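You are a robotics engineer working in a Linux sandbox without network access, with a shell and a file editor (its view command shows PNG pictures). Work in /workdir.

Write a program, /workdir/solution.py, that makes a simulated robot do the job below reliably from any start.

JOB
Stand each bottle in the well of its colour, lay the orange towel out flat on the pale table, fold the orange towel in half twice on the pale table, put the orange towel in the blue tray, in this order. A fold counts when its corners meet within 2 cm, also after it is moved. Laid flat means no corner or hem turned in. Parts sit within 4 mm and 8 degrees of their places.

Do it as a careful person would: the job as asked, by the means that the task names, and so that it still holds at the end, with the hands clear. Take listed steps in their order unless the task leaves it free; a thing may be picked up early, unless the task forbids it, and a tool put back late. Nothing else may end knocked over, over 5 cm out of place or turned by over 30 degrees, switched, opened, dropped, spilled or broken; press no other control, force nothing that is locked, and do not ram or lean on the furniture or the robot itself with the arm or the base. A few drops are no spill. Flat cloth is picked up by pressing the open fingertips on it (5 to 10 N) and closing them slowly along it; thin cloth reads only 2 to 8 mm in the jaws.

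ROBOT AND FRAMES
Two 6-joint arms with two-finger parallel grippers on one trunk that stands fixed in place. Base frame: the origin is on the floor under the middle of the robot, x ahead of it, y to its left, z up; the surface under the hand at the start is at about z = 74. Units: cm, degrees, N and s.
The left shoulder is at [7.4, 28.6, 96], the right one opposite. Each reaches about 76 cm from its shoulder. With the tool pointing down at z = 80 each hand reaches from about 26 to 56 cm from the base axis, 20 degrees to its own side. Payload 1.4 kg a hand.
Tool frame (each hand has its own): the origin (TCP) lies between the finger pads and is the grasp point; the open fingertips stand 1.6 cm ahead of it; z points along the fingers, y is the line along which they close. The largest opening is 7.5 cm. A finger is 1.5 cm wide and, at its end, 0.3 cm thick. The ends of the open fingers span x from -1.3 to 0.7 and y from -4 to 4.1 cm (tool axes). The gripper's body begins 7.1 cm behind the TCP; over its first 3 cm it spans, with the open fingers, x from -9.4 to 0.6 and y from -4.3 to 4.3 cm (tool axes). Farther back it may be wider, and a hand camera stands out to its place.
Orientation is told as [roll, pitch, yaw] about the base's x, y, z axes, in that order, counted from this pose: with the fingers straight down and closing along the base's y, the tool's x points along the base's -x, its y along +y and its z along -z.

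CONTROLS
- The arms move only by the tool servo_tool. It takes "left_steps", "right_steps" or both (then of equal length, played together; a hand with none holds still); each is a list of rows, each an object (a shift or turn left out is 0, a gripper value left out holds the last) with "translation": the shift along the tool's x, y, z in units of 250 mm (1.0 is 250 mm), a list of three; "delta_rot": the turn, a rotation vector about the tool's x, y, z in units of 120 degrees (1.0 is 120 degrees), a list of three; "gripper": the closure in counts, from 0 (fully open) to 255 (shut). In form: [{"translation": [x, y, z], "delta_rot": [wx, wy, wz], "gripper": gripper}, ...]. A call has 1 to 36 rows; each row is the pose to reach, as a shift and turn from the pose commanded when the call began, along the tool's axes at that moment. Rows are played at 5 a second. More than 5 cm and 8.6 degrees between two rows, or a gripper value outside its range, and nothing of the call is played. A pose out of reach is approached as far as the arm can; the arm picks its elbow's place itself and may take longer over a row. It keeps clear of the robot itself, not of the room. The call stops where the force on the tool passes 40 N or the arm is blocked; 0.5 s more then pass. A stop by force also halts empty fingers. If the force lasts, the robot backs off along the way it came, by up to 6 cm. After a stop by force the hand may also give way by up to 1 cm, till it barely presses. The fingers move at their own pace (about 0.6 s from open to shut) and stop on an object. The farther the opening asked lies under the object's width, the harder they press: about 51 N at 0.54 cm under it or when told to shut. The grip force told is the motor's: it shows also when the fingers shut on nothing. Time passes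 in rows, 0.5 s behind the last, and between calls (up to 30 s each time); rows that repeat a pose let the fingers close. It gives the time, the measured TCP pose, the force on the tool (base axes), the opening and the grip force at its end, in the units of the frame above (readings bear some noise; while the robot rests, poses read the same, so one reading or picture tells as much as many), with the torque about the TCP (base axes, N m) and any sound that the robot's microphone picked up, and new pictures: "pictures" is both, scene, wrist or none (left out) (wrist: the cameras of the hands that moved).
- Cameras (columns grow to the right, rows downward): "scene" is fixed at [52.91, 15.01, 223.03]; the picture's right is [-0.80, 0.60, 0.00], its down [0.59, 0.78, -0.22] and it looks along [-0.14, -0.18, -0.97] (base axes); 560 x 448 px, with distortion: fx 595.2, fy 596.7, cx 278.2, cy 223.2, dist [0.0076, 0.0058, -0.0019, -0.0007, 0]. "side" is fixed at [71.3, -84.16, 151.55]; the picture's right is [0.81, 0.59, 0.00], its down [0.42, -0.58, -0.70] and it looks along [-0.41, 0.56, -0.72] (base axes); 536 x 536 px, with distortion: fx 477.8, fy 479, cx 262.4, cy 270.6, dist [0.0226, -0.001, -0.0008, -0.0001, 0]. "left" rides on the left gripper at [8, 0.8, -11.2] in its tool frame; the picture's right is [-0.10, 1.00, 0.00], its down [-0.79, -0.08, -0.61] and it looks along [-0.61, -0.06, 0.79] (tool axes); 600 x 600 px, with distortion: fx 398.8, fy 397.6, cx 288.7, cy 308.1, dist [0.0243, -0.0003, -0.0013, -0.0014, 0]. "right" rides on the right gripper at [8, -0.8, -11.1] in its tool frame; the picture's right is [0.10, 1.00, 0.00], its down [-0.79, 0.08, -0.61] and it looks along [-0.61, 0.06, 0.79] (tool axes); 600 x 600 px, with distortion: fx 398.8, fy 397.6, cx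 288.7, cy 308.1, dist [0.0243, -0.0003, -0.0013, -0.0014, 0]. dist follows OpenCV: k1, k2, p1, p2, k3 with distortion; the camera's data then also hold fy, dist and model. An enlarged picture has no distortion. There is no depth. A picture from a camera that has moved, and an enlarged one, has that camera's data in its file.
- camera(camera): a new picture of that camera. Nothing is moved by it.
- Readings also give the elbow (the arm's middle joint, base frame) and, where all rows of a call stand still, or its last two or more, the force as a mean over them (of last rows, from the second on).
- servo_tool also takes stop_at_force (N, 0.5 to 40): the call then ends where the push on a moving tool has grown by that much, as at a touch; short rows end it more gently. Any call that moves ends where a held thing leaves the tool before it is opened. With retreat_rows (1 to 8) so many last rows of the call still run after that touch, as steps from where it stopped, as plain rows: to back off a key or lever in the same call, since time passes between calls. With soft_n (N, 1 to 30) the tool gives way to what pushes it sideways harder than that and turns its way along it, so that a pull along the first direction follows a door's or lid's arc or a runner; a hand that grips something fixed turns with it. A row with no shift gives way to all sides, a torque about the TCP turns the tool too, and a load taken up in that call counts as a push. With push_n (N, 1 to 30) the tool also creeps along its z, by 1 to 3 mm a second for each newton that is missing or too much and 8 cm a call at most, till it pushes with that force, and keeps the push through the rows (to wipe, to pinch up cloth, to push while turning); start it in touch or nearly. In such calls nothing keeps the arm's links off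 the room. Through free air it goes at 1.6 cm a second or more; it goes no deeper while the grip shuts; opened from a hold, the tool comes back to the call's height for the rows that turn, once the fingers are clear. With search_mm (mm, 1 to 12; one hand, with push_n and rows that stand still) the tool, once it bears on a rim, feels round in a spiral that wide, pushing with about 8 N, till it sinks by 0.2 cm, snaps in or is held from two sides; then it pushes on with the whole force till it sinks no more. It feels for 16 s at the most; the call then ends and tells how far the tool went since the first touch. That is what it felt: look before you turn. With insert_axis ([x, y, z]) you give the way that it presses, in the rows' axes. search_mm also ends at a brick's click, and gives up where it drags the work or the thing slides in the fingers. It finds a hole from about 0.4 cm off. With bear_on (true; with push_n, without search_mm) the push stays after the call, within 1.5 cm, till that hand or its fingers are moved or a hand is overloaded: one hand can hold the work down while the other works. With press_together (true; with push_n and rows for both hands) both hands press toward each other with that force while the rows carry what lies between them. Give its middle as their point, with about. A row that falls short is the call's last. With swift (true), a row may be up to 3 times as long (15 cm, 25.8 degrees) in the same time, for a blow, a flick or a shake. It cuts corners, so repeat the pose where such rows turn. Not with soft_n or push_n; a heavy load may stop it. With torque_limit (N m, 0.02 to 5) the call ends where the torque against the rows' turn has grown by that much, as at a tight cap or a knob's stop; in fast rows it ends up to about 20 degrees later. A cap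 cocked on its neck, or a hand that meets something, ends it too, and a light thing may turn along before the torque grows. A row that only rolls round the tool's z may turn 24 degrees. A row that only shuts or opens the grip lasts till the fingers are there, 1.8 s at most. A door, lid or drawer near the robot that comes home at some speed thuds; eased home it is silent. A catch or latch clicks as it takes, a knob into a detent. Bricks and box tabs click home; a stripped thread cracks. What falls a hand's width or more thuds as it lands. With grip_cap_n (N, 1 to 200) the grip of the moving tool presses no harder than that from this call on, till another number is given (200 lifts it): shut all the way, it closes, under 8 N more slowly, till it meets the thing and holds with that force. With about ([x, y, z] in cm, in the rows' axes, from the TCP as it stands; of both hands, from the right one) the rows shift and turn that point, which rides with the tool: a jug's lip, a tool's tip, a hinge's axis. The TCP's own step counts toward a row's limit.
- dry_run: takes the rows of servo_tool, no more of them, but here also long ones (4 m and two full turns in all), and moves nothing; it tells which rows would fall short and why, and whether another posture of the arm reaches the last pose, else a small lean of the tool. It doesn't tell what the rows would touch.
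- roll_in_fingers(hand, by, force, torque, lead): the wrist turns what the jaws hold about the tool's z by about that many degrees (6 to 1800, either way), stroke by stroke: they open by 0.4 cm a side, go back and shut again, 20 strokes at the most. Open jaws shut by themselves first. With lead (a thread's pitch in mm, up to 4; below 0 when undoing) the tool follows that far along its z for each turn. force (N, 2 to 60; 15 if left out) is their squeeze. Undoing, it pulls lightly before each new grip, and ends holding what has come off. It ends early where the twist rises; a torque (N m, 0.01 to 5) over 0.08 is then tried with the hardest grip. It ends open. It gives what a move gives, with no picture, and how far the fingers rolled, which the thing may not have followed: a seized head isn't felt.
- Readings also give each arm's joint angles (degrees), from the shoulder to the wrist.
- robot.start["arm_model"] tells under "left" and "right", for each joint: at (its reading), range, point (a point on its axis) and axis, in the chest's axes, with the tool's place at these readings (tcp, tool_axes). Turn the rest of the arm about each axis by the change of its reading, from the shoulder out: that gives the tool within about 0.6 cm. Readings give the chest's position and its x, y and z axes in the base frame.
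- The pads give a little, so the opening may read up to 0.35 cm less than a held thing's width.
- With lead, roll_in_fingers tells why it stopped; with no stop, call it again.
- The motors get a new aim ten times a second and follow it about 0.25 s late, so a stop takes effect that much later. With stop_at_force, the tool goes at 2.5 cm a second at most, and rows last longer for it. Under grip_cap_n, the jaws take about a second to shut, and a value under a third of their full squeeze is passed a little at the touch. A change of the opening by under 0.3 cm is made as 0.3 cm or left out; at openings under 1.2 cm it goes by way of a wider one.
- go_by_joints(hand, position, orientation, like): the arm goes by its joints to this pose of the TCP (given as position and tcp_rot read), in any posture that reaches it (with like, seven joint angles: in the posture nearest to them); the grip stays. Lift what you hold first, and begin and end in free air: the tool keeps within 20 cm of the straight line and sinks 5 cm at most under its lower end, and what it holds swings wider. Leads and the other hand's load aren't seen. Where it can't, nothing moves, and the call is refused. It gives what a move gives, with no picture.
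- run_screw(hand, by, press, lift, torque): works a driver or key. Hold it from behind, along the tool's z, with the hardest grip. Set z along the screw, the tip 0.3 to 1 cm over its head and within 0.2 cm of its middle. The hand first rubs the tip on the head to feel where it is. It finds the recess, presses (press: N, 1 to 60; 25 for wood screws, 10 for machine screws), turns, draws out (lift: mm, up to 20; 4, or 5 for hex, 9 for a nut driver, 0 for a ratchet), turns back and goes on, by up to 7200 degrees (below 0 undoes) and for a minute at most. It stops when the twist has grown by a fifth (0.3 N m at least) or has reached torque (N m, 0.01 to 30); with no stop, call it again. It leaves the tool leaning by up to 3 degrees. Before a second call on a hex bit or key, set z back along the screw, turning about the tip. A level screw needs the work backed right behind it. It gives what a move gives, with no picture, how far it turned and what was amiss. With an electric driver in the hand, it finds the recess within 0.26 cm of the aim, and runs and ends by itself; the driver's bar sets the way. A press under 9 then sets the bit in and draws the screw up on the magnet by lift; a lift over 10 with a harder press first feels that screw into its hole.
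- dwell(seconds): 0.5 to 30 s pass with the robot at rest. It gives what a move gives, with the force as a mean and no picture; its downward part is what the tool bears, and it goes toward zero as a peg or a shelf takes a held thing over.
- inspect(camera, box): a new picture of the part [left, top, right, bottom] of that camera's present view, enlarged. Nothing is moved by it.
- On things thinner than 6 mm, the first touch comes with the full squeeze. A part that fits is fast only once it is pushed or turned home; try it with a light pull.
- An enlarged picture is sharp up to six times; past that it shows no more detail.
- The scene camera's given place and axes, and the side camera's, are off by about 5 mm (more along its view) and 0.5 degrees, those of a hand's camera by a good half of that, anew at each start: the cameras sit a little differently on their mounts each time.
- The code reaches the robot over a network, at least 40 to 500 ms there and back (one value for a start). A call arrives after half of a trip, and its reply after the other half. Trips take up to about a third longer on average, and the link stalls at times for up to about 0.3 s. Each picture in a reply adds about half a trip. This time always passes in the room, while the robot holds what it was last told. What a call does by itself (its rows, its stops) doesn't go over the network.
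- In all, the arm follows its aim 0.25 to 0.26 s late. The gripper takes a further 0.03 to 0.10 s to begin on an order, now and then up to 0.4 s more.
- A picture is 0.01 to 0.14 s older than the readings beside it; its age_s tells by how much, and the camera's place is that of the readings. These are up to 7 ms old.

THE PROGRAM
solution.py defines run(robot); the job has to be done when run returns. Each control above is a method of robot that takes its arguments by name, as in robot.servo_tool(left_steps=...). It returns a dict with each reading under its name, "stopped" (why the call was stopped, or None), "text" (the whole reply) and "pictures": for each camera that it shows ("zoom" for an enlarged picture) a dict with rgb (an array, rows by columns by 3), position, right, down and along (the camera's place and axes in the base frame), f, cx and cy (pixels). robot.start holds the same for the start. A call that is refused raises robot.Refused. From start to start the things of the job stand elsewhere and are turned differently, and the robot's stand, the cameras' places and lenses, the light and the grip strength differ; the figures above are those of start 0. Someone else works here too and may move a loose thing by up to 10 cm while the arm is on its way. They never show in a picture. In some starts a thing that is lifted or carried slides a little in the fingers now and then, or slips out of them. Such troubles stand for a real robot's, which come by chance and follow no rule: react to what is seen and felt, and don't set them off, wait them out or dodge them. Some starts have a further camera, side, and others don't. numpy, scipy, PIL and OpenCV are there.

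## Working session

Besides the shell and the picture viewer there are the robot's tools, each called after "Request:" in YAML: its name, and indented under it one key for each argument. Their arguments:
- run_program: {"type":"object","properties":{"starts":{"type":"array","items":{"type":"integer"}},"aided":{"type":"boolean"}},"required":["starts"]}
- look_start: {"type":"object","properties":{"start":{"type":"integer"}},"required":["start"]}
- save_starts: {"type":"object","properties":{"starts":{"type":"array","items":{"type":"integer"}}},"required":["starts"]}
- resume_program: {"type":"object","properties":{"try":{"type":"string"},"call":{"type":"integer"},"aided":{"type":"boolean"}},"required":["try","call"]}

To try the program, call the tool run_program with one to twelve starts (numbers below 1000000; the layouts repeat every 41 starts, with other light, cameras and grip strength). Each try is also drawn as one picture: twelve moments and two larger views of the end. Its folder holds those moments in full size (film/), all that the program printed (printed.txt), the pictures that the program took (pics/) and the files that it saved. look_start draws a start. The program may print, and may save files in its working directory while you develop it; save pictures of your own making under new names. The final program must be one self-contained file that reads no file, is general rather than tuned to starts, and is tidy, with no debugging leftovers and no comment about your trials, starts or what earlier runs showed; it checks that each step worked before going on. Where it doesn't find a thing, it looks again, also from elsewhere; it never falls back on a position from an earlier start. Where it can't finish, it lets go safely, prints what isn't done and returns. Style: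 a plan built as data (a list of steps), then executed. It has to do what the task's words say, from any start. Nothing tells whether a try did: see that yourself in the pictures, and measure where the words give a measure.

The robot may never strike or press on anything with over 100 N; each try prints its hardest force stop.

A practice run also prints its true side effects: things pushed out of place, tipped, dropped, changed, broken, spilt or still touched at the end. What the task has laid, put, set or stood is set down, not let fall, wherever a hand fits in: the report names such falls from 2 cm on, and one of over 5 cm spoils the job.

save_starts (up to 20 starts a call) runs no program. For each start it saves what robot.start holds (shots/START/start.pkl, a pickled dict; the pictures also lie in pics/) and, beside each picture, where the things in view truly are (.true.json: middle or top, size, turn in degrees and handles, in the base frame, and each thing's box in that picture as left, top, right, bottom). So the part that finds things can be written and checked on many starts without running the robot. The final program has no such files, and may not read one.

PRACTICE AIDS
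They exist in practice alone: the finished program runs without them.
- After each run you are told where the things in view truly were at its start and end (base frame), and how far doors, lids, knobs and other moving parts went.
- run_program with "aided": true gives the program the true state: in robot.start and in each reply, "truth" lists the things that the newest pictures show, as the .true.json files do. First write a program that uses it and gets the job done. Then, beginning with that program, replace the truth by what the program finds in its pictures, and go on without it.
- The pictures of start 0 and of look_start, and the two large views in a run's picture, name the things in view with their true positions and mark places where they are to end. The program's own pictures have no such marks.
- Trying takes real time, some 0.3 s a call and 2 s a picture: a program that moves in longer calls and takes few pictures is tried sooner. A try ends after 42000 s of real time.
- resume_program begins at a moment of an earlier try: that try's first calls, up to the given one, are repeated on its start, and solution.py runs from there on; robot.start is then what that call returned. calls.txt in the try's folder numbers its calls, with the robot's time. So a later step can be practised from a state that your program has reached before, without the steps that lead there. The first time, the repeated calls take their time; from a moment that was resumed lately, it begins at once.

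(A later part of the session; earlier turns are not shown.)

View /workdir/viz/a.jpg

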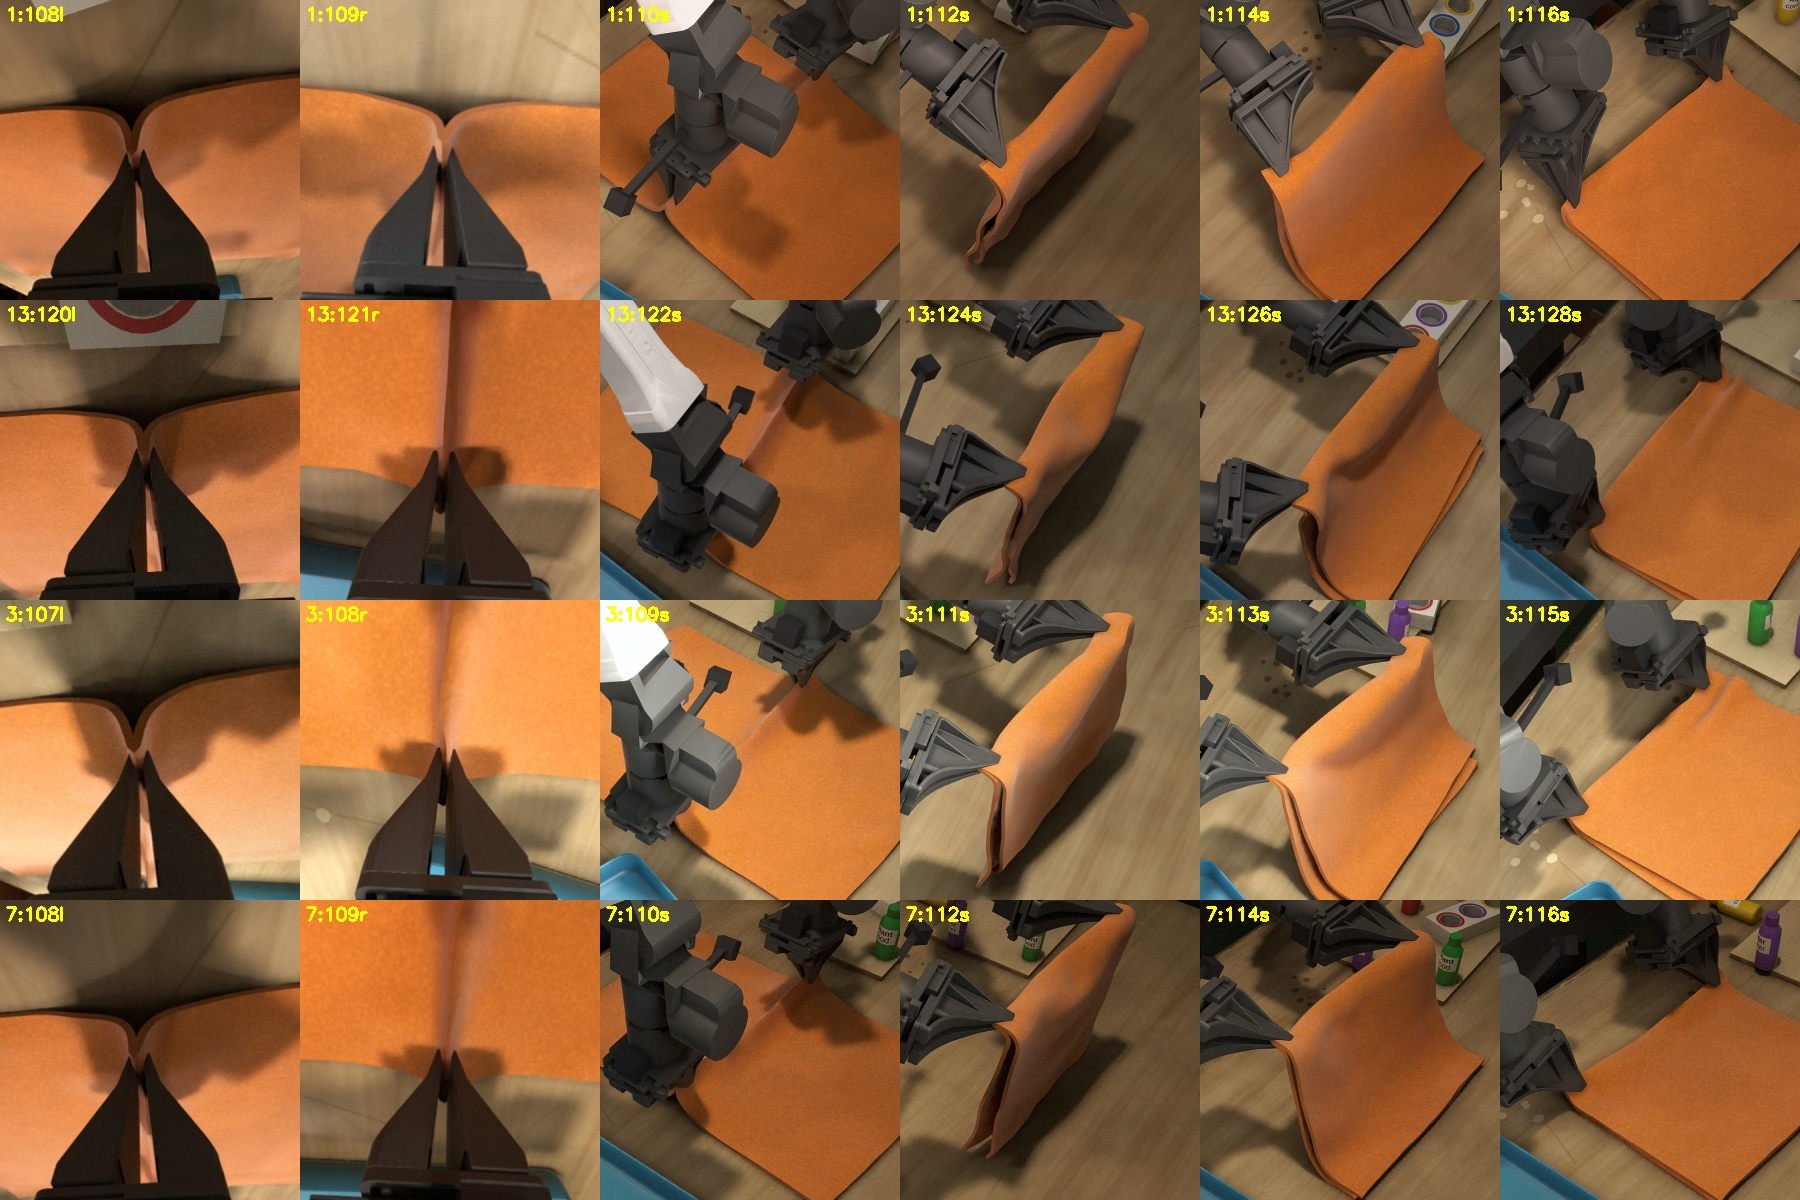

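```bash
cd /workdir && ls && wc -l src/*.py && cat src/p8_towel.py
```

```text
dev
pics
runs
shots
solution.py
src
src_bak050
src_bak055
src_bak056
src_bak058
src_bak059
src_bak060
src_bak061
src_bak062
src_bak063
src_bak066
src_bak068
src_bak069
start0
viz
     1 src/all.py
    77 src/dbg.py
    22 src/e1.py
    22 src/e2.py
    26 src/e3.py
    74 src/lib0.py
   105 src/old_p6.py
   516 src/p1_base.py
   193 src/p2_reach.py
   150 src/p3_calibrate.py
   289 src/p4_see.py
   332 src/p5_bottles.py
   106 src/p6_towel_see.py
   204 src/p7_cloth.py
   715 src/p8_towel.py
    84 src/p9_job.py
    23 src/pat.py
    13 src/res.py
    57 src/t1.py
    14 src/t10.py
    11 src/t11.py
    23 src/t12.py
    29 src/t13.py
     5 src/t14.py
     9 src/t15.py
    19 src/t16.py
     7 src/t17.py
     5 src/t18.py
     5 src/t19.py
    27 src/t2.py
    30 src/t20.py
    26 src/t21.py
    42 src/t22.py
    40 src/t23.py
    38 src/t24.py
    21 src/t25.py
    19 src/t26.py
    19 src/t27.py
    22 src/t28.py
     5 src/t29.py
    40 src/t3.py
    15 src/t30.py
    42 src/t4.py
    40 src/t5.py
    35 src/t6.py
    37 src/t7.py
    19 src/t8.py
    15 src/t9.py
     2 src/tb.py
    29 src/tcommon.py
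    18 src/te.py
    30 src/tfold.py
     2 src/tt.py
     2 src/tv.py
     6 src/var.py
  3757 total
# ---------------------------------------------------------------- laying the towel flat

WORK_AREA = Grid((17, -62), (70, 16), 4)
HIGH_REACH = 73.8


def survey_tray(rig, room):
    for _ in range(3):
        view = rig.look(TABLE.corners())
        with contextlib.suppress(Trouble):
            room.tray = find_tray(view, behind_arms(rig, view.table_points()))
            break
    return view


def survey_towel(rig, room, height=LAYER):
    """With the arms out of the way, find the tray and the towel's outline."""
    raise_hands(rig, room.obstacles())
    clear_view(rig, WORK_AREA.points(), room.obstacles())
    hidden = partial(behind_arms, rig)
    rough = find_towel(survey_tray(rig, room), hidden).points[::8]
    room.towel = find_towel(rig.look(np.vstack([rough + way for way in circle(3, count=8)])),
                            hidden, height)
    dbg_towel(room)  #dbg


def plan_lane(obstacles):
    """The room beside the flat towel where it fits best, and the frame of its near edge there."""
    x, y, facing = combinations((23, 25, 27), np.arange(-24, 3, 0.5), range(-16, 17, 4))
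    x += abs(facing) / 5
    hems = at_height(combinations(np.linspace(-3, 48, 35), TOWEL_WIDTH * np.r_[-0.5, 0.5]).T, 0)
    points = at_height(np.c_[x, y], BOARD_Z)[:, None] + hems @ turn_by(-facing[:, None] * UP)
    gap = np.min([box_distance(box, at_height(points, box.pose.p[2])).min(1) for box in obstacles], 0)
    best = np.argmin(np.maximum(6 - gap, 0) ** 2 + 99 * (gap < -0.4) + ((x - 23) / 2) ** 2
                     + ((y + 5) / 8) ** 2 + (facing / 8) ** 2)
    return gap[best], frame([x[best], y[best], TABLE_Z], facing[best])


def push_tray(rig, room, by):
    """Push the tray's outer wall: from within to move it aside, and from without to bring it back."""
    before, obstacles = room.tray.p, room.obstacles(but=["tray"])
    wall = -TRAY_SIZE[1] / 2 + 0.2 + 0.9 * np.sign(by)
    tips = placed(room.tray, [[0, wall + 2 * np.sign(by), 2], [0, wall - by, 2]])
    yaw, lean = combinations(bearing(room.tray.R[:, 1]) - np.r_[0, 180], range(-24, 25, 8))[..., None]
    ways = tip_pose(tips, attitude(yaw + [0, 0], lean))
    cost = (lean[:, 0] / 10) ** 2 + awkwardness(rig, "right", ways, obstacles, 7.0).max(1)
    cost += awkwardness(rig, "right", aloft(chosen(ways, np.s_[:, 0])), obstacles, 7.0)
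    dbg("push tray", by, cost.min(), yaw[cost.argmin()], lean[cost.argmin()])  #dbg
    if np.isinf(cost.min()):
        raise Trouble("the tray's wall is out of reach")
    start, end = (chosen(ways, (cost.argmin(), k)) for k in (0, 1))
    hover(rig, {"right": start}, room.obstacles(), 7.0)
    rig.go("right", start, stop_at_force=12)
    room.tray_shift += by
    rig.move({"right": [end, shifted(end, unit(start.p - end.p))]}, speed=5)
    rig.move({"right": [shifted(rig.arms["right"].aim, 4 * UP)]})
    survey_towel(rig, room)
    dbg("tray moved", (before - room.tray.p) @ room.tray.R)  #dbg
    room.tray_shift += np.clip((before - room.tray.p) @ room.tray.R[:, 1] / by - 1, -1, 0.3) * by


def spare_room(room, by=0.0):
    """The room beside the flat towel if the tray is moved aside by so much."""
    tray = slab(shifted(room.tray, -by * room.tray.R[:, 1]), TRAY_SIZE, 0.5)
    return plan_lane(room.obstacles(but=["tray"]) + [tray])[0]


def make_room(rig, room):
    """Move the tray aside as far as the towel needs, over bare table only."""
    need = next((by for by in (3, 4.5, 6, 7.5, 9) if spare_room(room, by) > 4.3), 10)
    beyond = TRAY_SIZE[1] / 2 + np.arange(3.0, need + 2)
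    rows = placed(room.tray, at_height(combinations(-beyond, range(-17, 18))[::-1].T, 0))
    clear_view(rig, rows, room.obstacles())
    view = rig.look(rows)
    taken = (sample(wooden(view), view.pixel(rows)) < 0.5) & view.shows(rows, 2) & ~behind_arms(rig, rows)
    blocked = beyond[taken.reshape(len(beyond), -1).mean(1) > 0.15] - TRAY_SIZE[1] / 2
    dbg("make room", need, taken.reshape(len(beyond), -1).mean(1))  #dbg
    by = np.min(blocked - 1.5, initial=need)
    if by < 1:
        raise Trouble("there is no bare table beside the tray")
    push_tray(rig, room, by)


def confirm_towel(rig, room, hand, point):
    """Make sure, by the camera of a hovering hand, that the towel still lies as it did at this point."""
    view, loop = rig.hand_view(hand), room.towel.points
    inward = unit(np.cross(UP, np.roll(loop, -8, 0) - np.roll(loop, 8, 0)))
    near = norm((loop - point)[:, :2]) < 9
    bare = wooden(view) & (tint(view)[..., 0] < 0.24)
    cloth = coloured(view, "orange") & (view.rgb[..., 0] > 110)
    for depth, wrong in ((2.5, bare), (-2.5, cloth)):
        probes = np.array([at_height(loop + depth * inward, z)[near] for z in (TABLE_Z, point[2])])
        seen = view.shows(probes).all(0)
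        dbg("confirm", hand, depth, seen.sum(), np.sum(sample(wrong, view.pixel(probes)).min(0) > 0.5))  #dbg
        if np.sum(sample(wrong, view.pixel(probes)).min(0) > 0.5) > 0.3 * seen.sum() + 3:
            raise Trouble("the towel is not where it was")


def take_corners(rig, room, corners, pinches, then, freedom):
    """Pinch up two corners of the towel; gives the hands' poses, and the points that they pinned."""
    cost, poses = plan_pinches(rig, pinches, room.obstacles(), freedom, then, play=3.3 * freedom)
    dbg("take corners", cost, {h: (yaw_of(p.R).round(), p.R[:, 2]) for h, p in poses.items()})  #dbg
    if np.isinf(cost):
        raise Trouble("the towel's corners are out of reach")
    hover(rig, poses, room.obstacles(), pinches["left"].opening)
    for hand, corner in zip(HANDS, corners):
        confirm_towel(rig, room, hand, at_height(corner, pinches[hand].anchor[2] + 0.8))
    pinned = pinch_cloth(rig, pinches, poses)
    dbg_hold(rig)  #dbg
    return poses, pinned


def corner_pairs(outline):
    """Pairs of a left and a right corner, the likeliest ends of a near, short edge first."""
    pairs = []
    for left, right in itertools.permutations(find_corners(outline), 2):
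        line, apart = edge_between(left.point, right.point), norm(left.point - right.point)
        facing = abs(bearing(line.R[:, 0]))
        if facing < 100 and 9 < apart < 36:
            cloth = local(line, outline.points)[:, 0]
            doubt = (np.sqrt(min(left.flaw, 16)) + np.sqrt(min(right.flaw, 16))
                     + max(facing - 30, 0) / 10 + line.p[0] / 4 + min(-cloth.min(), cloth.max()) / 3
                     + abs(apart - TOWEL_WIDTH) / (4 if apart < TOWEL_WIDTH else 2))
            pairs.append((doubt, left, right))
    return [pair[1:] for pair in sorted(pairs, key=lambda pair: pair[0])]


def open_edge(outline):
    """The left and right end of a short edge that lies open toward the robot, if there is one."""
    if area_within(outline.points) < 0.5 * TOWEL_LENGTH * TOWEL_WIDTH:
        return None
    for left, right in corner_pairs(outline):
        facing = bearing(left.point - right.point) - 90
        if (abs(norm(left.point - right.point) - TOWEL_WIDTH + 0.8) < 1.8 and abs(facing) < 45
                and all(corner.flaw < 6 and abs(wrapped(bearing(corner.inward) - facing + 45 * side)) < 20
                        for corner, side in ((left, 1), (right, -1)))):
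            return left.point, right.point
    return None


def tip_pinches(outline, tip, depth):
    """Pinches at a tip of the towel, and beside it in case it lies against something."""
    for steps in (0, 10, -10, 20, -20):
        loop = np.roll(outline.points, -norm(outline.points - tip).argmin() - steps, 0)
        inward = unit(np.cross(UP, loop[10] - loop[-10]))
        yield Pinch(loop[0] + depth * inward + 1.4 * UP, bearing(inward), 6.2, 8.0 if depth < 6.2 else 3.0)


def take_tip(rig, room, lane, hands, tips, depth=4.3):
    """Pinch up the first of these tips that is in reach; gives the hand and its yaw to the cloth."""
    for tip, hand in itertools.product(tips, hands):
        later = Pose(placed(lane, [15, 12 * HANDS[hand], 10]), lane.R @ turn("z", -18 * HANDS[hand]))
        for pinch in tip_pinches(room.towel, tip, depth + 0.5 * (room.misses % 3)):
            then = {hand: joined(later, inverted(frame(pinch.anchor, pinch.inward)))}
            # Only one way round leaves the wrist the turn that it needs to hang the towel up.
            cost, poses = plan_pinches(rig, {hand: pinch}, room.obstacles(), 12, then, [90 * HANDS[hand]])
            dbg("tip", hand, pinch.anchor, round(pinch.inward), cost)  #dbg
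            if np.isfinite(cost):
                hover(rig, poses, room.obstacles(), pinch.opening)
                room.misses += 1
                pinch_cloth(rig, {hand: pinch}, poses)
                room.misses = 0
                return hand, yaw_to_cloth(pinch, poses[hand])
    raise Trouble("no tip of the towel is in reach")


def tips_near(outline, spot, spread):
    """The outline's tips, those first that are likeliest the corner which is looked for at a spot."""
    return [corner.point for corner in sorted(find_corners(outline), key=lambda corner: (
        norm(corner.point - spot) / spread + np.sqrt(min(corner.flaw, 25))))]


# The yaw of a hand to cloth that it caught from below, and that so leaves it on its camera's side.
CAUGHT = 180
HANG_HEIGHT = 67.0


def hang(rig, room, lane, hand, yaw):
    """Let the towel hang from one hand alone, high over the lane."""
    other = opposite(hand)
    if rig.arms[other].opening < 3:
        rig.set_jaws([other], FULL_OPENING, rest=2)
    raise_hands(rig, room.obstacles(), [other])
    make_way(rig, other, room.obstacles() + [hanging_room(rig, hand)])
    over = partial(station, {hand: yaw}, Pose(lane.p * [1, 0.55, 1], lane.R), 15)
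    halfway = (rig.arms[hand].tip[2] - TABLE_Z + HANG_HEIGHT) / 2
    carry(rig, [over(halfway, 0, -110, 60, 45), over(HANG_HEIGHT, 0, -180, 40, 90)], room.obstacles(), speed=18)


def hanging_room(rig, hand):
    return Box(frame(rig.arms[hand].tip - 28 * UP, 0), 16 * UP, 9.0)


def level_poses(rig, hand, point, obstacles, places, lean, roll, dislike):
    """Nearly level poses that face a point from these places (back, down).

    dislike gives the cost of the bearing that they face.
    """
    yaw, more, twist = combinations(range(-140, 141, 10), (-20, -13, -6, 0, 6), (-30, -15, 0, 15, 30))
    R = attitude(yaw, lean + more) @ turn_by(np.outer(roll + twist, UP))
    poses = [Pose(point - back * heading(yaw) - down * UP, R) for back, down in places]
    motion = norm(inverse(hand, poses[0]) - inverse(hand, rig.arms[hand].aim))
    cost = dislike(yaw) + (more / 12) ** 2 + (twist / 25) ** 2 + (motion / 150) ** 2 + sum(
        awkwardness(rig, hand, pose, obstacles + [PLATE_BERTH, ball(shoulder(hand), 8.5)], FULL_OPENING)
        for pose in poses)
    k = cost.argmin(); dbg("level pose", hand, point, yaw[k], lean + more[k], roll + twist[k], cost[k])  #dbg
    if np.isinf(cost.min()):
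        raise Trouble("the hanging towel's end is out of reach")
    return [chosen(pose, cost.argmin()) for pose in poses]


def find_lowest(rig, room, hand):
    """The lowest point of the hanging towel, as a hand's camera sees it from two sides at its level."""
    top, obstacles = rig.arms[opposite(hand)].tip, room.obstacles()
    lowest, sights, barred = top - 49 * UP, [], []

    def tried_already(yaw):
        return sum((np.maximum(45 - abs(wrapped(yaw - bearing(way))), 0) / 12) ** 2
                   for way in barred + [ray for _, ray in sights[-1:]])

    for _ in range(6):
        pose, = level_poses(rig, hand, lowest, obstacles, [(15, -4)], 72, 0, tried_already)
        try:
            approach(rig, {hand: pose}, obstacles + [hanging_room(rig, opposite(hand))],
                     opening=FULL_OPENING, rest=1)
        except Trouble:
            dbg("BARRED", sys.exc_info()[1])  #dbg
            barred.append(pose.R[:, 2])
            continue
        sight = sight_lowest(rig.hand_view(hand))
        if not sight:
            lowest = top + 0.75 * (lowest - top)
        elif abs(sight[1][2]) > 0.22:
            lowest = lowest + 0.7 * (crossing([sight], lowest)[0] - lowest)
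        else:
            sights = sights[-1:] + [sight]
            lowest, miss = crossing(sights, lowest)
            dbg("lowest", lowest - top, miss, sight[1]); dbg("     ", *_true_towel())  #dbg
            if sights[0][1] @ sight[1] < 0.95 and miss < 1.3 and norm((lowest - top)[:2]) < 16:
                return lowest
        lowest = top + np.clip(lowest - top, [-10, -10, -55], [10, 10, -22])
    raise Trouble("the hanging towel's end cannot be made out")


def catch_lowest(rig, room, hand):
    """Take the lowest point of the hanging towel, which is always a corner.

    The hand comes with its camera up, so that its slanting fingers reach no cloth higher up.
    """
    top, obstacles = rig.arms[opposite(hand)].tip, room.obstacles()
    for attempt in range(3):
        goal = find_lowest(rig, room, hand) + (1.9 + 0.7 * attempt) * UP
        start, *way = level_poses(rig, hand, goal, obstacles, [(9, 2.5), (-0.3, 2.5), (-0.3, 0)], 80, 180,
                                  lambda yaw: heading(yaw) @ (goal - top) / 4)
        approach(rig, {hand: start}, obstacles + [hanging_room(rig, opposite(hand))])
        rig.go(hand, *way, speed=14)
        if PICS: rig.hand_view(hand)  #dbg
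        rig.set_jaws([hand], 0.0)
        for _ in range(3):
            rig.call("dwell", seconds=0.8)
            if rig.arms[hand].opening < 1:
                break
        if PICS: rig.hand_view(hand); dbg("caught", hand_span(rig), rig.arms[hand].opening, *_true_towel())  #dbg
        if hand in holding(rig):
            return
        rig.go(hand, start, opening=FULL_OPENING)
    raise Trouble(f"the {hand} hand missed the hanging towel's end")


def tip_over(rig, room, lane, yaws, high):
< truncated lines 349-509 >
...as_size(room, WHOLE_WIDTH, WHOLE_LENGTH, 1.2)


# ---------------------------------------------------------------- folding and putting away

WHOLE_LENGTH, WHOLE_WIDTH = (43.5, 46.2), (27.8, 31.6)
HALF_LENGTH, HALF_WIDTH = (20.0, 23.8), (11.5, 16.5)

# Speed, rest and places (ahead, height, lean) that lay the towel down when it hangs by its middle.
# The hands lean so far that the bend under them makes up for the bend at the table.
LAYING_BACK = [(12, 4, [(39, 23, (85, 80))]), (6, 0, [(37, 21.8, (85, 80)), (24, 15.3, (85, 80))]),
               (12, 0, [(16, 7, 40), (10, 2, 25)])]
TUNE = dict(ease=[(60, 1.5, 0)], stretch=0.6, bite=2.0, high=12, aside=0)


def plan_slide(rig, obstacles, now, goal, spots):
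    """The cost and the hands' ways for sliding the towel by two spots on it."""
    twist = wrapped(bearing(goal.R[:, 0]) - bearing(now.R[:, 0]))
    yaw, lean, later = combinations(range(-180, 180, 15), *[range(-30, 31, 15)] * 2)[..., None]
    shares = np.linspace(0, 1, 7)
    frames = Pose(now.p + np.minimum(2 * shares[:, None], 1) * (goal.p - now.p),
                  turn("z", shares * twist) @ now.R)
    R = attitude(yaw + shares * twist, lean + shares * (later - lean))
    ways = {hand: tip_pose(frames.p + frames.R @ at_height(spot, 2 * LAYER), R)
            for hand, spot in zip(HANDS, spots)}
    return best_pair(ways, {
        hand: (np.hypot(lean, later)[:, 0] / 30) ** 2
        + awkwardness(rig, hand, way, obstacles, 6.0).max(1)
        + awkwardness(rig, hand, aloft(chosen(way, np.s_[:, 0])), obstacles, 6.0)
        for hand, way in ways.items()})


def slide_towel(rig, room, now, twists, places, holds):
    """Press open fingers on the towel and slide it, with the first of these choices that will do."""
    obstacles = room.obstacles()
    lane = plan_lane(obstacles)[1]
    for twist, ahead, spots in itertools.product(twists, places, holds):
        goal = Pose(placed(lane, [ahead, 0, 0]), lane.R @ turn("z", twist))
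        cost, ways = plan_slide(rig, obstacles, now, goal, spots)
        dbg("slide", spots, twist, cost, {h: (yaw_of(w.R)[[0, -1]], w.R[[0, -1], 2, 0]) for h, w in ways.items()})  #dbg
        if np.isfinite(cost):
            break
    else:
        raise Trouble("the towel cannot be slid from where it lies")
    hover(rig, {hand: chosen(way, 0) for hand, way in ways.items()}, obstacles, 6.0)
    rig.travel({hand: [chosen(way, 0)] for hand, way in ways.items()}, speed=8, loaded=True)
    rig.travel({hand: [chosen(way, k) for k in (0, 0, 0, *range(len(way.p)))]
                for hand, way in ways.items()}, speed=5, push_n=2)
    rig.move({hand: [shifted(arm.aim, 2.5 * UP)] for hand, arm in rig.arms.items()})


def turn_towel(rig, room):
    """Slide the halved towel round, so that its hems lie to the left."""
    sheet = fit_sheet(room.towel)
    facing = bearing(sheet.pose.R[:, 0]) - 90 * (sheet.sides[0] < sheet.sides[1])
    slide_towel(rig, room, frame(sheet.pose.p, facing), (92, 80), (18.5, 15.5),
                [((7.5, aside), (-7.5, -aside)) for aside in (10.5, 7.5)])
    survey_towel(rig, room, 2 * LAYER)


def plan_middle(rig, room, lane):
    """The cost, the ends of the line where the crease is to be, and the pinches and poses there."""
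    corners, (ahead, height, lean) = fit_sheet(room.towel).corners, LAYING_BACK[-1][2][-1]
    # The far hem hung free, and so lies straightest.
    sides = corners[:2] - corners[[3, 2]]
    ends = corners[[3, 2]] + np.maximum(norm(sides) / 2, 22.6)[:, None] * unit(sides)
    line, aside = edge_between(*ends), norm(ends[0] - ends[1]) / 2 - 2
    pinches = {hand: Pinch(placed(line, [2.5, side * aside, LAYER]), bearing(line.R[:, 0]), 5.0, 0, 0)
               for hand, side in HANDS.items()}
    goal = Pose(placed(lane, [ahead, 0, height]), lane.R @ turn("y", -lean))
    cost, poses = plan_pinches(rig, pinches, room.obstacles(), 0.5,
                               dict.fromkeys(HANDS, joined(goal, inverted(line))))
    dbg("plan middle", cost, line.p, {h: (yaw_of(p.R).round(), p.R[:, 2]) for h, p in poses.items()})  #dbg
    return cost, ends, pinches, poses


def take_middle(rig, room, lane):
    """Pinch up both ends of the towel's middle line; gives the hands' yaws and that line."""
    if plan_middle(rig, room, lane)[0] > 16:
        slide_towel(rig, room, fit_sheet(room.towel).pose, [0], [16],
                    [((-back, 9.5), (-back, -9.5)) for back in (13.5, 9)])
        survey_towel(rig, room)
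    cost, ends, pinches, poses = plan_middle(rig, room, lane)
    if np.isinf(cost):
        raise Trouble("the towel's middle is out of reach")
    hover(rig, poses, room.obstacles(), pinches["left"].opening)
    for hand, point in zip(HANDS, ends):
        confirm_towel(rig, room, hand, point + 1.4 * UP)
        descend(rig, hand, shifted(poses[hand], UP), 0.15)
    pinned = pinch_cloth(rig, pinches, {hand: shifted(arm.aim, -UP) for hand, arm in rig.arms.items()}, True)
    dbg("pinned", {h: local(edge_between(*ends), p) for h, p in pinned.items()}, [a.opening for a in rig.arms.values()]); dbg_hold(rig, True)  #dbg
    return {hand: yaw_to_cloth(pinches[hand], poses[hand]) for hand in HANDS}, edge_between(*ends)


def halve_towel(rig, room):
    """Lift the towel by its middle till the halves hang together, and draw them back to the robot."""
    obstacles = room.obstacles()
    lane = plan_lane(obstacles)[1]
    yaws, line = take_middle(rig, room, lane)
    over, span, room.laid, room.eased = partial(station, yaws), hand_span(rig) + 0.4, "folded", False
    stations = [over(line, 0, 12, span, 0, 25), over(line, 0, 23.5, span, 0, 25, 20)]
    for speed, rest, places in LAYING_BACK:
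        stations += [over(lane, ahead, height, span, 0, 30, lean) for ahead, height, lean in places]
        carry(rig, stations, obstacles, 9, speed=speed, rest=rest)
        dbg_side(rig, 18)  #dbg
        stations = []
    let_go(rig, dict.fromkeys(HANDS, -lane.R[:, 0]), obstacles)
    survey_towel(rig, room, 2 * LAYER)


def take_layers(rig, room, corners):
    """Pinch up both layers at the halved towel's near corners; gives the poses and the pinned points."""
    near, pinches, then = edge_between(*corners[:2]), {}, {}
    for hand, corner, inset, pitch in zip(HANDS, corners, (-2.5, 2.8), (20, 0)):
        anchor = corner + near.R @ [4.6, inset, 2 * LAYER]
        pinches[hand] = Pinch(anchor, bearing(near.R[:, 0]), 6.7, 6.5)
        end = Pose(anchor + near.R @ [20.5, 0, 2], near.R @ turn("y", -pitch))
        then[hand] = joined(end, inverted(Pose(anchor, near.R)))
    poses, pinned = take_corners(rig, room, corners, pinches, then, 1.5)
    dbg("layers", [a.opening for a in rig.arms.values()], [(pinned[h] - c) @ near.R for h, c in zip(HANDS, corners)])  #dbg
    if min(arm.opening for arm in rig.arms.values()) < 0.42:
        raise Trouble("a layer of the towel was left behind")
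    return poses, pinned


def ease_top_layer(rig, room):
    """Draw the halved towel's upper layer a little to the right, by the corner of its hem.

    A pinch takes in more of the upper layer, and tipping the hand over turns that into a pull.
    """
    hand, obstacles, corners = "right", room.obstacles(), fit_sheet(room.towel).corners
    edge = edge_between(*corners[1:3])
    most, height, drag = TUNE["ease"][(room.tries["ease"]) % len(TUNE["ease"])]; room.tries["ease"] += 1
    pinch = Pinch(corners[2] + edge.R @ [4.6, 3.0, 2 * LAYER], bearing(edge.R[:, 0]), 6.7, 6.5)
    ground = Pose(at_height(pinch.anchor, TABLE_Z), edge.R)

    def tipped(R, pitch, back, rise):
        return tip_pose(placed(ground, [-back, 0, rise]), edge.R @ turn("y", -pitch) @ edge.R.T @ R)

    start = Pose(placed(ground, [-pinch.opening / 2, 0, LAYER]), edge.R)
    end = Pose(placed(ground, [-drag, 0, height]), edge.R @ turn("y", -most + 15))
    cost, poses = plan_pinches(rig, {hand: pinch}, obstacles, 3, {hand: joined(end, inverted(start))}, play=1)
    if np.isinf(cost):
        raise Trouble("the towel's hem is out of reach")
    R = poses[hand].R
    pitch = next((pitch for pitch in range(most - 6, 20, -3) if all(np.isfinite(awkwardness(
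        rig, hand, stacked([tipped(R, pitch, back, height) for back in (0, drag)]), obstacles, 1.0)))), 20)
    dbg("ease", cost, yaw_of(R), R[:, 2], "pitch", pitch, height, drag)  #dbg
    hover(rig, poses, obstacles, pinch.opening)
    confirm_towel(rig, room, hand, corners[2] + 2 * UP)
    ground = Pose(at_height(pinch_cloth(rig, {hand: pinch}, poses, lift=0.5)[hand], TABLE_Z), edge.R)
    dbg("eased", rig.arms[hand].opening, local(edge, rig.arms[hand].tip) - local(edge, corners[2])); dbg_hold(rig)  #dbg
    rig.go(hand, *(tipped(R, share * pitch, 0, height) for share in (0.3, 0.6, 1)), speed=8)
    if drag:
        rig.go(hand, tipped(R, pitch, drag, height), speed=4)
    dbg("tipped", rig.arms[hand].tip); dbg_hold(rig, True)  #dbg
    rig.go(hand, *(tipped(R, share * pitch, drag, max(share * height, 1.8)) for share in (0.6, 0.3, 0)), speed=8)
    let_go(rig, {hand: -edge.R[:, 0]}, obstacles)
    survey_towel(rig, room, 2 * LAYER)
    room.eased = True


def quarter_towel(rig, room):
    """Lay the halved towel's near edge on its far one.

    The hands turn about the line between them only, or the edge would go slack and ruck up.
    """
    sheet, obstacles = fit_sheet(room.towel), room.obstacles()
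    near, width = edge_between(*sheet.corners[:2]), max(sheet.sides[0], sheet.sides[2] - 0.5)
    poses, pinned = take_layers(rig, room, sheet.corners)
    held, span = edge_between(*pinned.values()), norm(pinned["left"] - pinned["right"]) + TUNE["stretch"]

    def arc(line, *places):
        return [({hand: Pose(placed(line, [ahead, side * span / 2, height]), line.R @ held.R.T @ poses[hand].R)
                  for hand, side in HANDS.items()}, 5) for ahead, height in places]

    carry(rig, arc(held, (2, 6), (6, 8.5)), obstacles, 0.03, speed=12)
    view = rig.look(placed(near, rectangle(30, 34) + [24, 0, 0]))
    far = find_far_edge(find_towel(view, partial(behind_arms, rig), 2 * LAYER), near, sheet.sides[2] + 0.3)
    dbg("far edge", local(edge_between(*sheet.corners[[3, 2]]), far.p), bearing(far.R[:, 0]) - bearing(sheet.corners[3] - sheet.corners[2]) + 90)  #dbg
    dbg_side(rig, 18)  #dbg
    end = edge_between(*(
        placed(far, (pinned[hand] - corner) @ near.R * [-1, 1, 0] + [-short, side * width / 2, 0])
        for (hand, side), corner, short in zip(HANDS.items(), sheet.corners, (0.5, 0.3))))
    carry(rig, arc(end, (-10, 10.5), (-5, 8.5), (-2, 4.5)), obstacles, 0.03, speed=10)
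    carry(rig, arc(end, (0, 0.8 + 4 * LAYER)), obstacles, 0.03, speed=5)
    dbg_hold(rig, True)  #dbg
    let_go(rig, dict.fromkeys(HANDS, far.R[:, 0]), obstacles, (2.2, 3.3))
    room.packet_facing = 0.0
    survey_towel(rig, room, 4 * LAYER)


def has_size(room, across, ahead, ragged=2.4):
    """Whether the towel is a neat rectangle whose sides are within these bounds."""
    sheet = fit_sheet(room.towel)
    least, most = np.transpose(2 * [across, ahead])
    return sheet.ragged < ragged and np.all((least < sheet.sides) & (sheet.sides < most))


def is_turned(room):
    return has_size(room, HALF_LENGTH, WHOLE_WIDTH)


def is_halved(room):
    return has_size(room, WHOLE_WIDTH, HALF_LENGTH) or is_turned(room)


def is_eased(room):
    return is_turned(room) or is_halved(room) and room.eased


def is_quartered(room, ragged=2.4):
    return has_size(room, HALF_LENGTH, HALF_WIDTH, ragged) or has_size(room, HALF_WIDTH, HALF_LENGTH, ragged)


def is_stowed(room):
    inside = np.all(abs(local(room.tray, room.towel.points))[:, :2] < TRAY_SIZE[:2] / 2)
    return inside and is_quartered(room, 4)


def tray_walls(tray):
    length, width, height = TRAY_SIZE
    return [slab(shifted(tray, tray.R @ [x * length / 2, y * width / 2, 0]),
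                 np.array([abs(y) * length, abs(x) * width, height]) + 0.2)
            for x, y in ((1, 0), (-1, 0), (0, 1), (0, -1))]


def take_spine(rig, room, spine):
    """Nip the folded towel's second crease like a book's spine; gives the hand's yaw to it.

    A deeper bite would take in more of the upper half than of the lower, and drag it askew.
    """
    hand, obstacles, widths = "right", room.obstacles(), np.r_[np.arange(6.5, 1.2, -0.5), 0]
    pinch = Pinch(placed(spine, [TUNE["bite"], TUNE["aside"], 5.8]), bearing(spine.R[:, 0]), widths[0], 56.0)
    later = Pose(spine.p + [0, -15, 5], turn("yz", [pinch.tilt, 60]))
    cost, poses = plan_pinches(rig, {hand: pinch}, obstacles, 4, {hand: joined(later, inverted(spine))})
    dbg("spine", cost, yaw_of(poses[hand].R), poses[hand].R[:, 2])  #dbg
    if np.isinf(cost):
        raise Trouble("the folded towel is out of reach")
    hover(rig, poses, obstacles, pinch.opening)
    confirm_towel(rig, room, hand, spine.p + 3.5 * UP)
    descend(rig, hand, poses[hand], 0.2)
    aim = rig.arms[hand].aim
    rig.move({hand: [closed_to(pinch, aim, max(width, 1)) for width in widths]}, opening=widths)
    check_hold(rig, [hand])
    dbg_hold(rig)  #dbg
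    return yaw_to_cloth(pinch, aim)


def put_in_tray(rig, room):
    """Tow the folded towel over the tray's rim by its spine: hanging free would fan out its corners."""
    corners = fit_sheet(room.towel).corners
    spine = max((edge_between(corners[k - 1], corners[k]) for k in range(4)),
                key=lambda edge: edge.R[:, 0] @ heading(room.packet_facing))
    yaw = take_spine(rig, room, spine)
    middle = Pose(placed(spine, [7.3, 0, 0]), spine.R)

    def towed(line, ahead, height, tilt):
        R = line.R @ attitude(yaw, 0, -np.sign(yaw) * tilt)
        return {"right": Pose(placed(line, [ahead - 5.8, TUNE["aside"], height]), R)}, 12

    for _ in range(3):
        tray = room.tray
        goal = frame(tray.p, 90 + 0.65 * bearing(tray.R[:, 0]))
        way, twist = placed(goal, [25, 0, 0]) - middle.p, turn_vector(goal.R @ middle.R.T)
        # The towel is pulled as early in its turn as can be, and pushed as late.
        frames = [Pose(middle.p + np.minimum(share * way, share ** 2 * way),
                       turn_by(share * twist) @ middle.R) for share in np.linspace(0, 1, 5)]
        room.packet_facing, middle = 60, frames[-1]
        carry(rig, [towed(line, 0, 2.6, 20) for line in frames], room.obstacles(), speed=5)
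        survey_tray(rig, room)
        if norm(room.tray.p - tray.p) < 2:
            break
    obstacles, room.packet_facing = room.obstacles(but=["tray"]) + tray_walls(room.tray), 90
    high = TUNE["high"]
    carry(rig, [towed(goal, 21.3, high, 10)], obstacles, speed=7); dbg_side(rig, 18)  #dbg
    carry(rig, [towed(goal, 15, high + 0.5, 6)], obstacles, speed=7); dbg_side(rig, 18)  #dbg
    carry(rig, [towed(goal, 7.5, high, 6)], obstacles, speed=7)
    dbg_side(rig, 18)  #dbg
    carry(rig, [towed(goal, *place) for place in ((4, 0.6 * high, 6), (0, 2.6, 10))], obstacles, speed=7)
    dbg_side(rig, 18)  #dbg
    rig.set_jaws(["right"], [1.5, 2.5, 3.5, 4.5])
    survey_towel(rig, room, 4 * LAYER)
```

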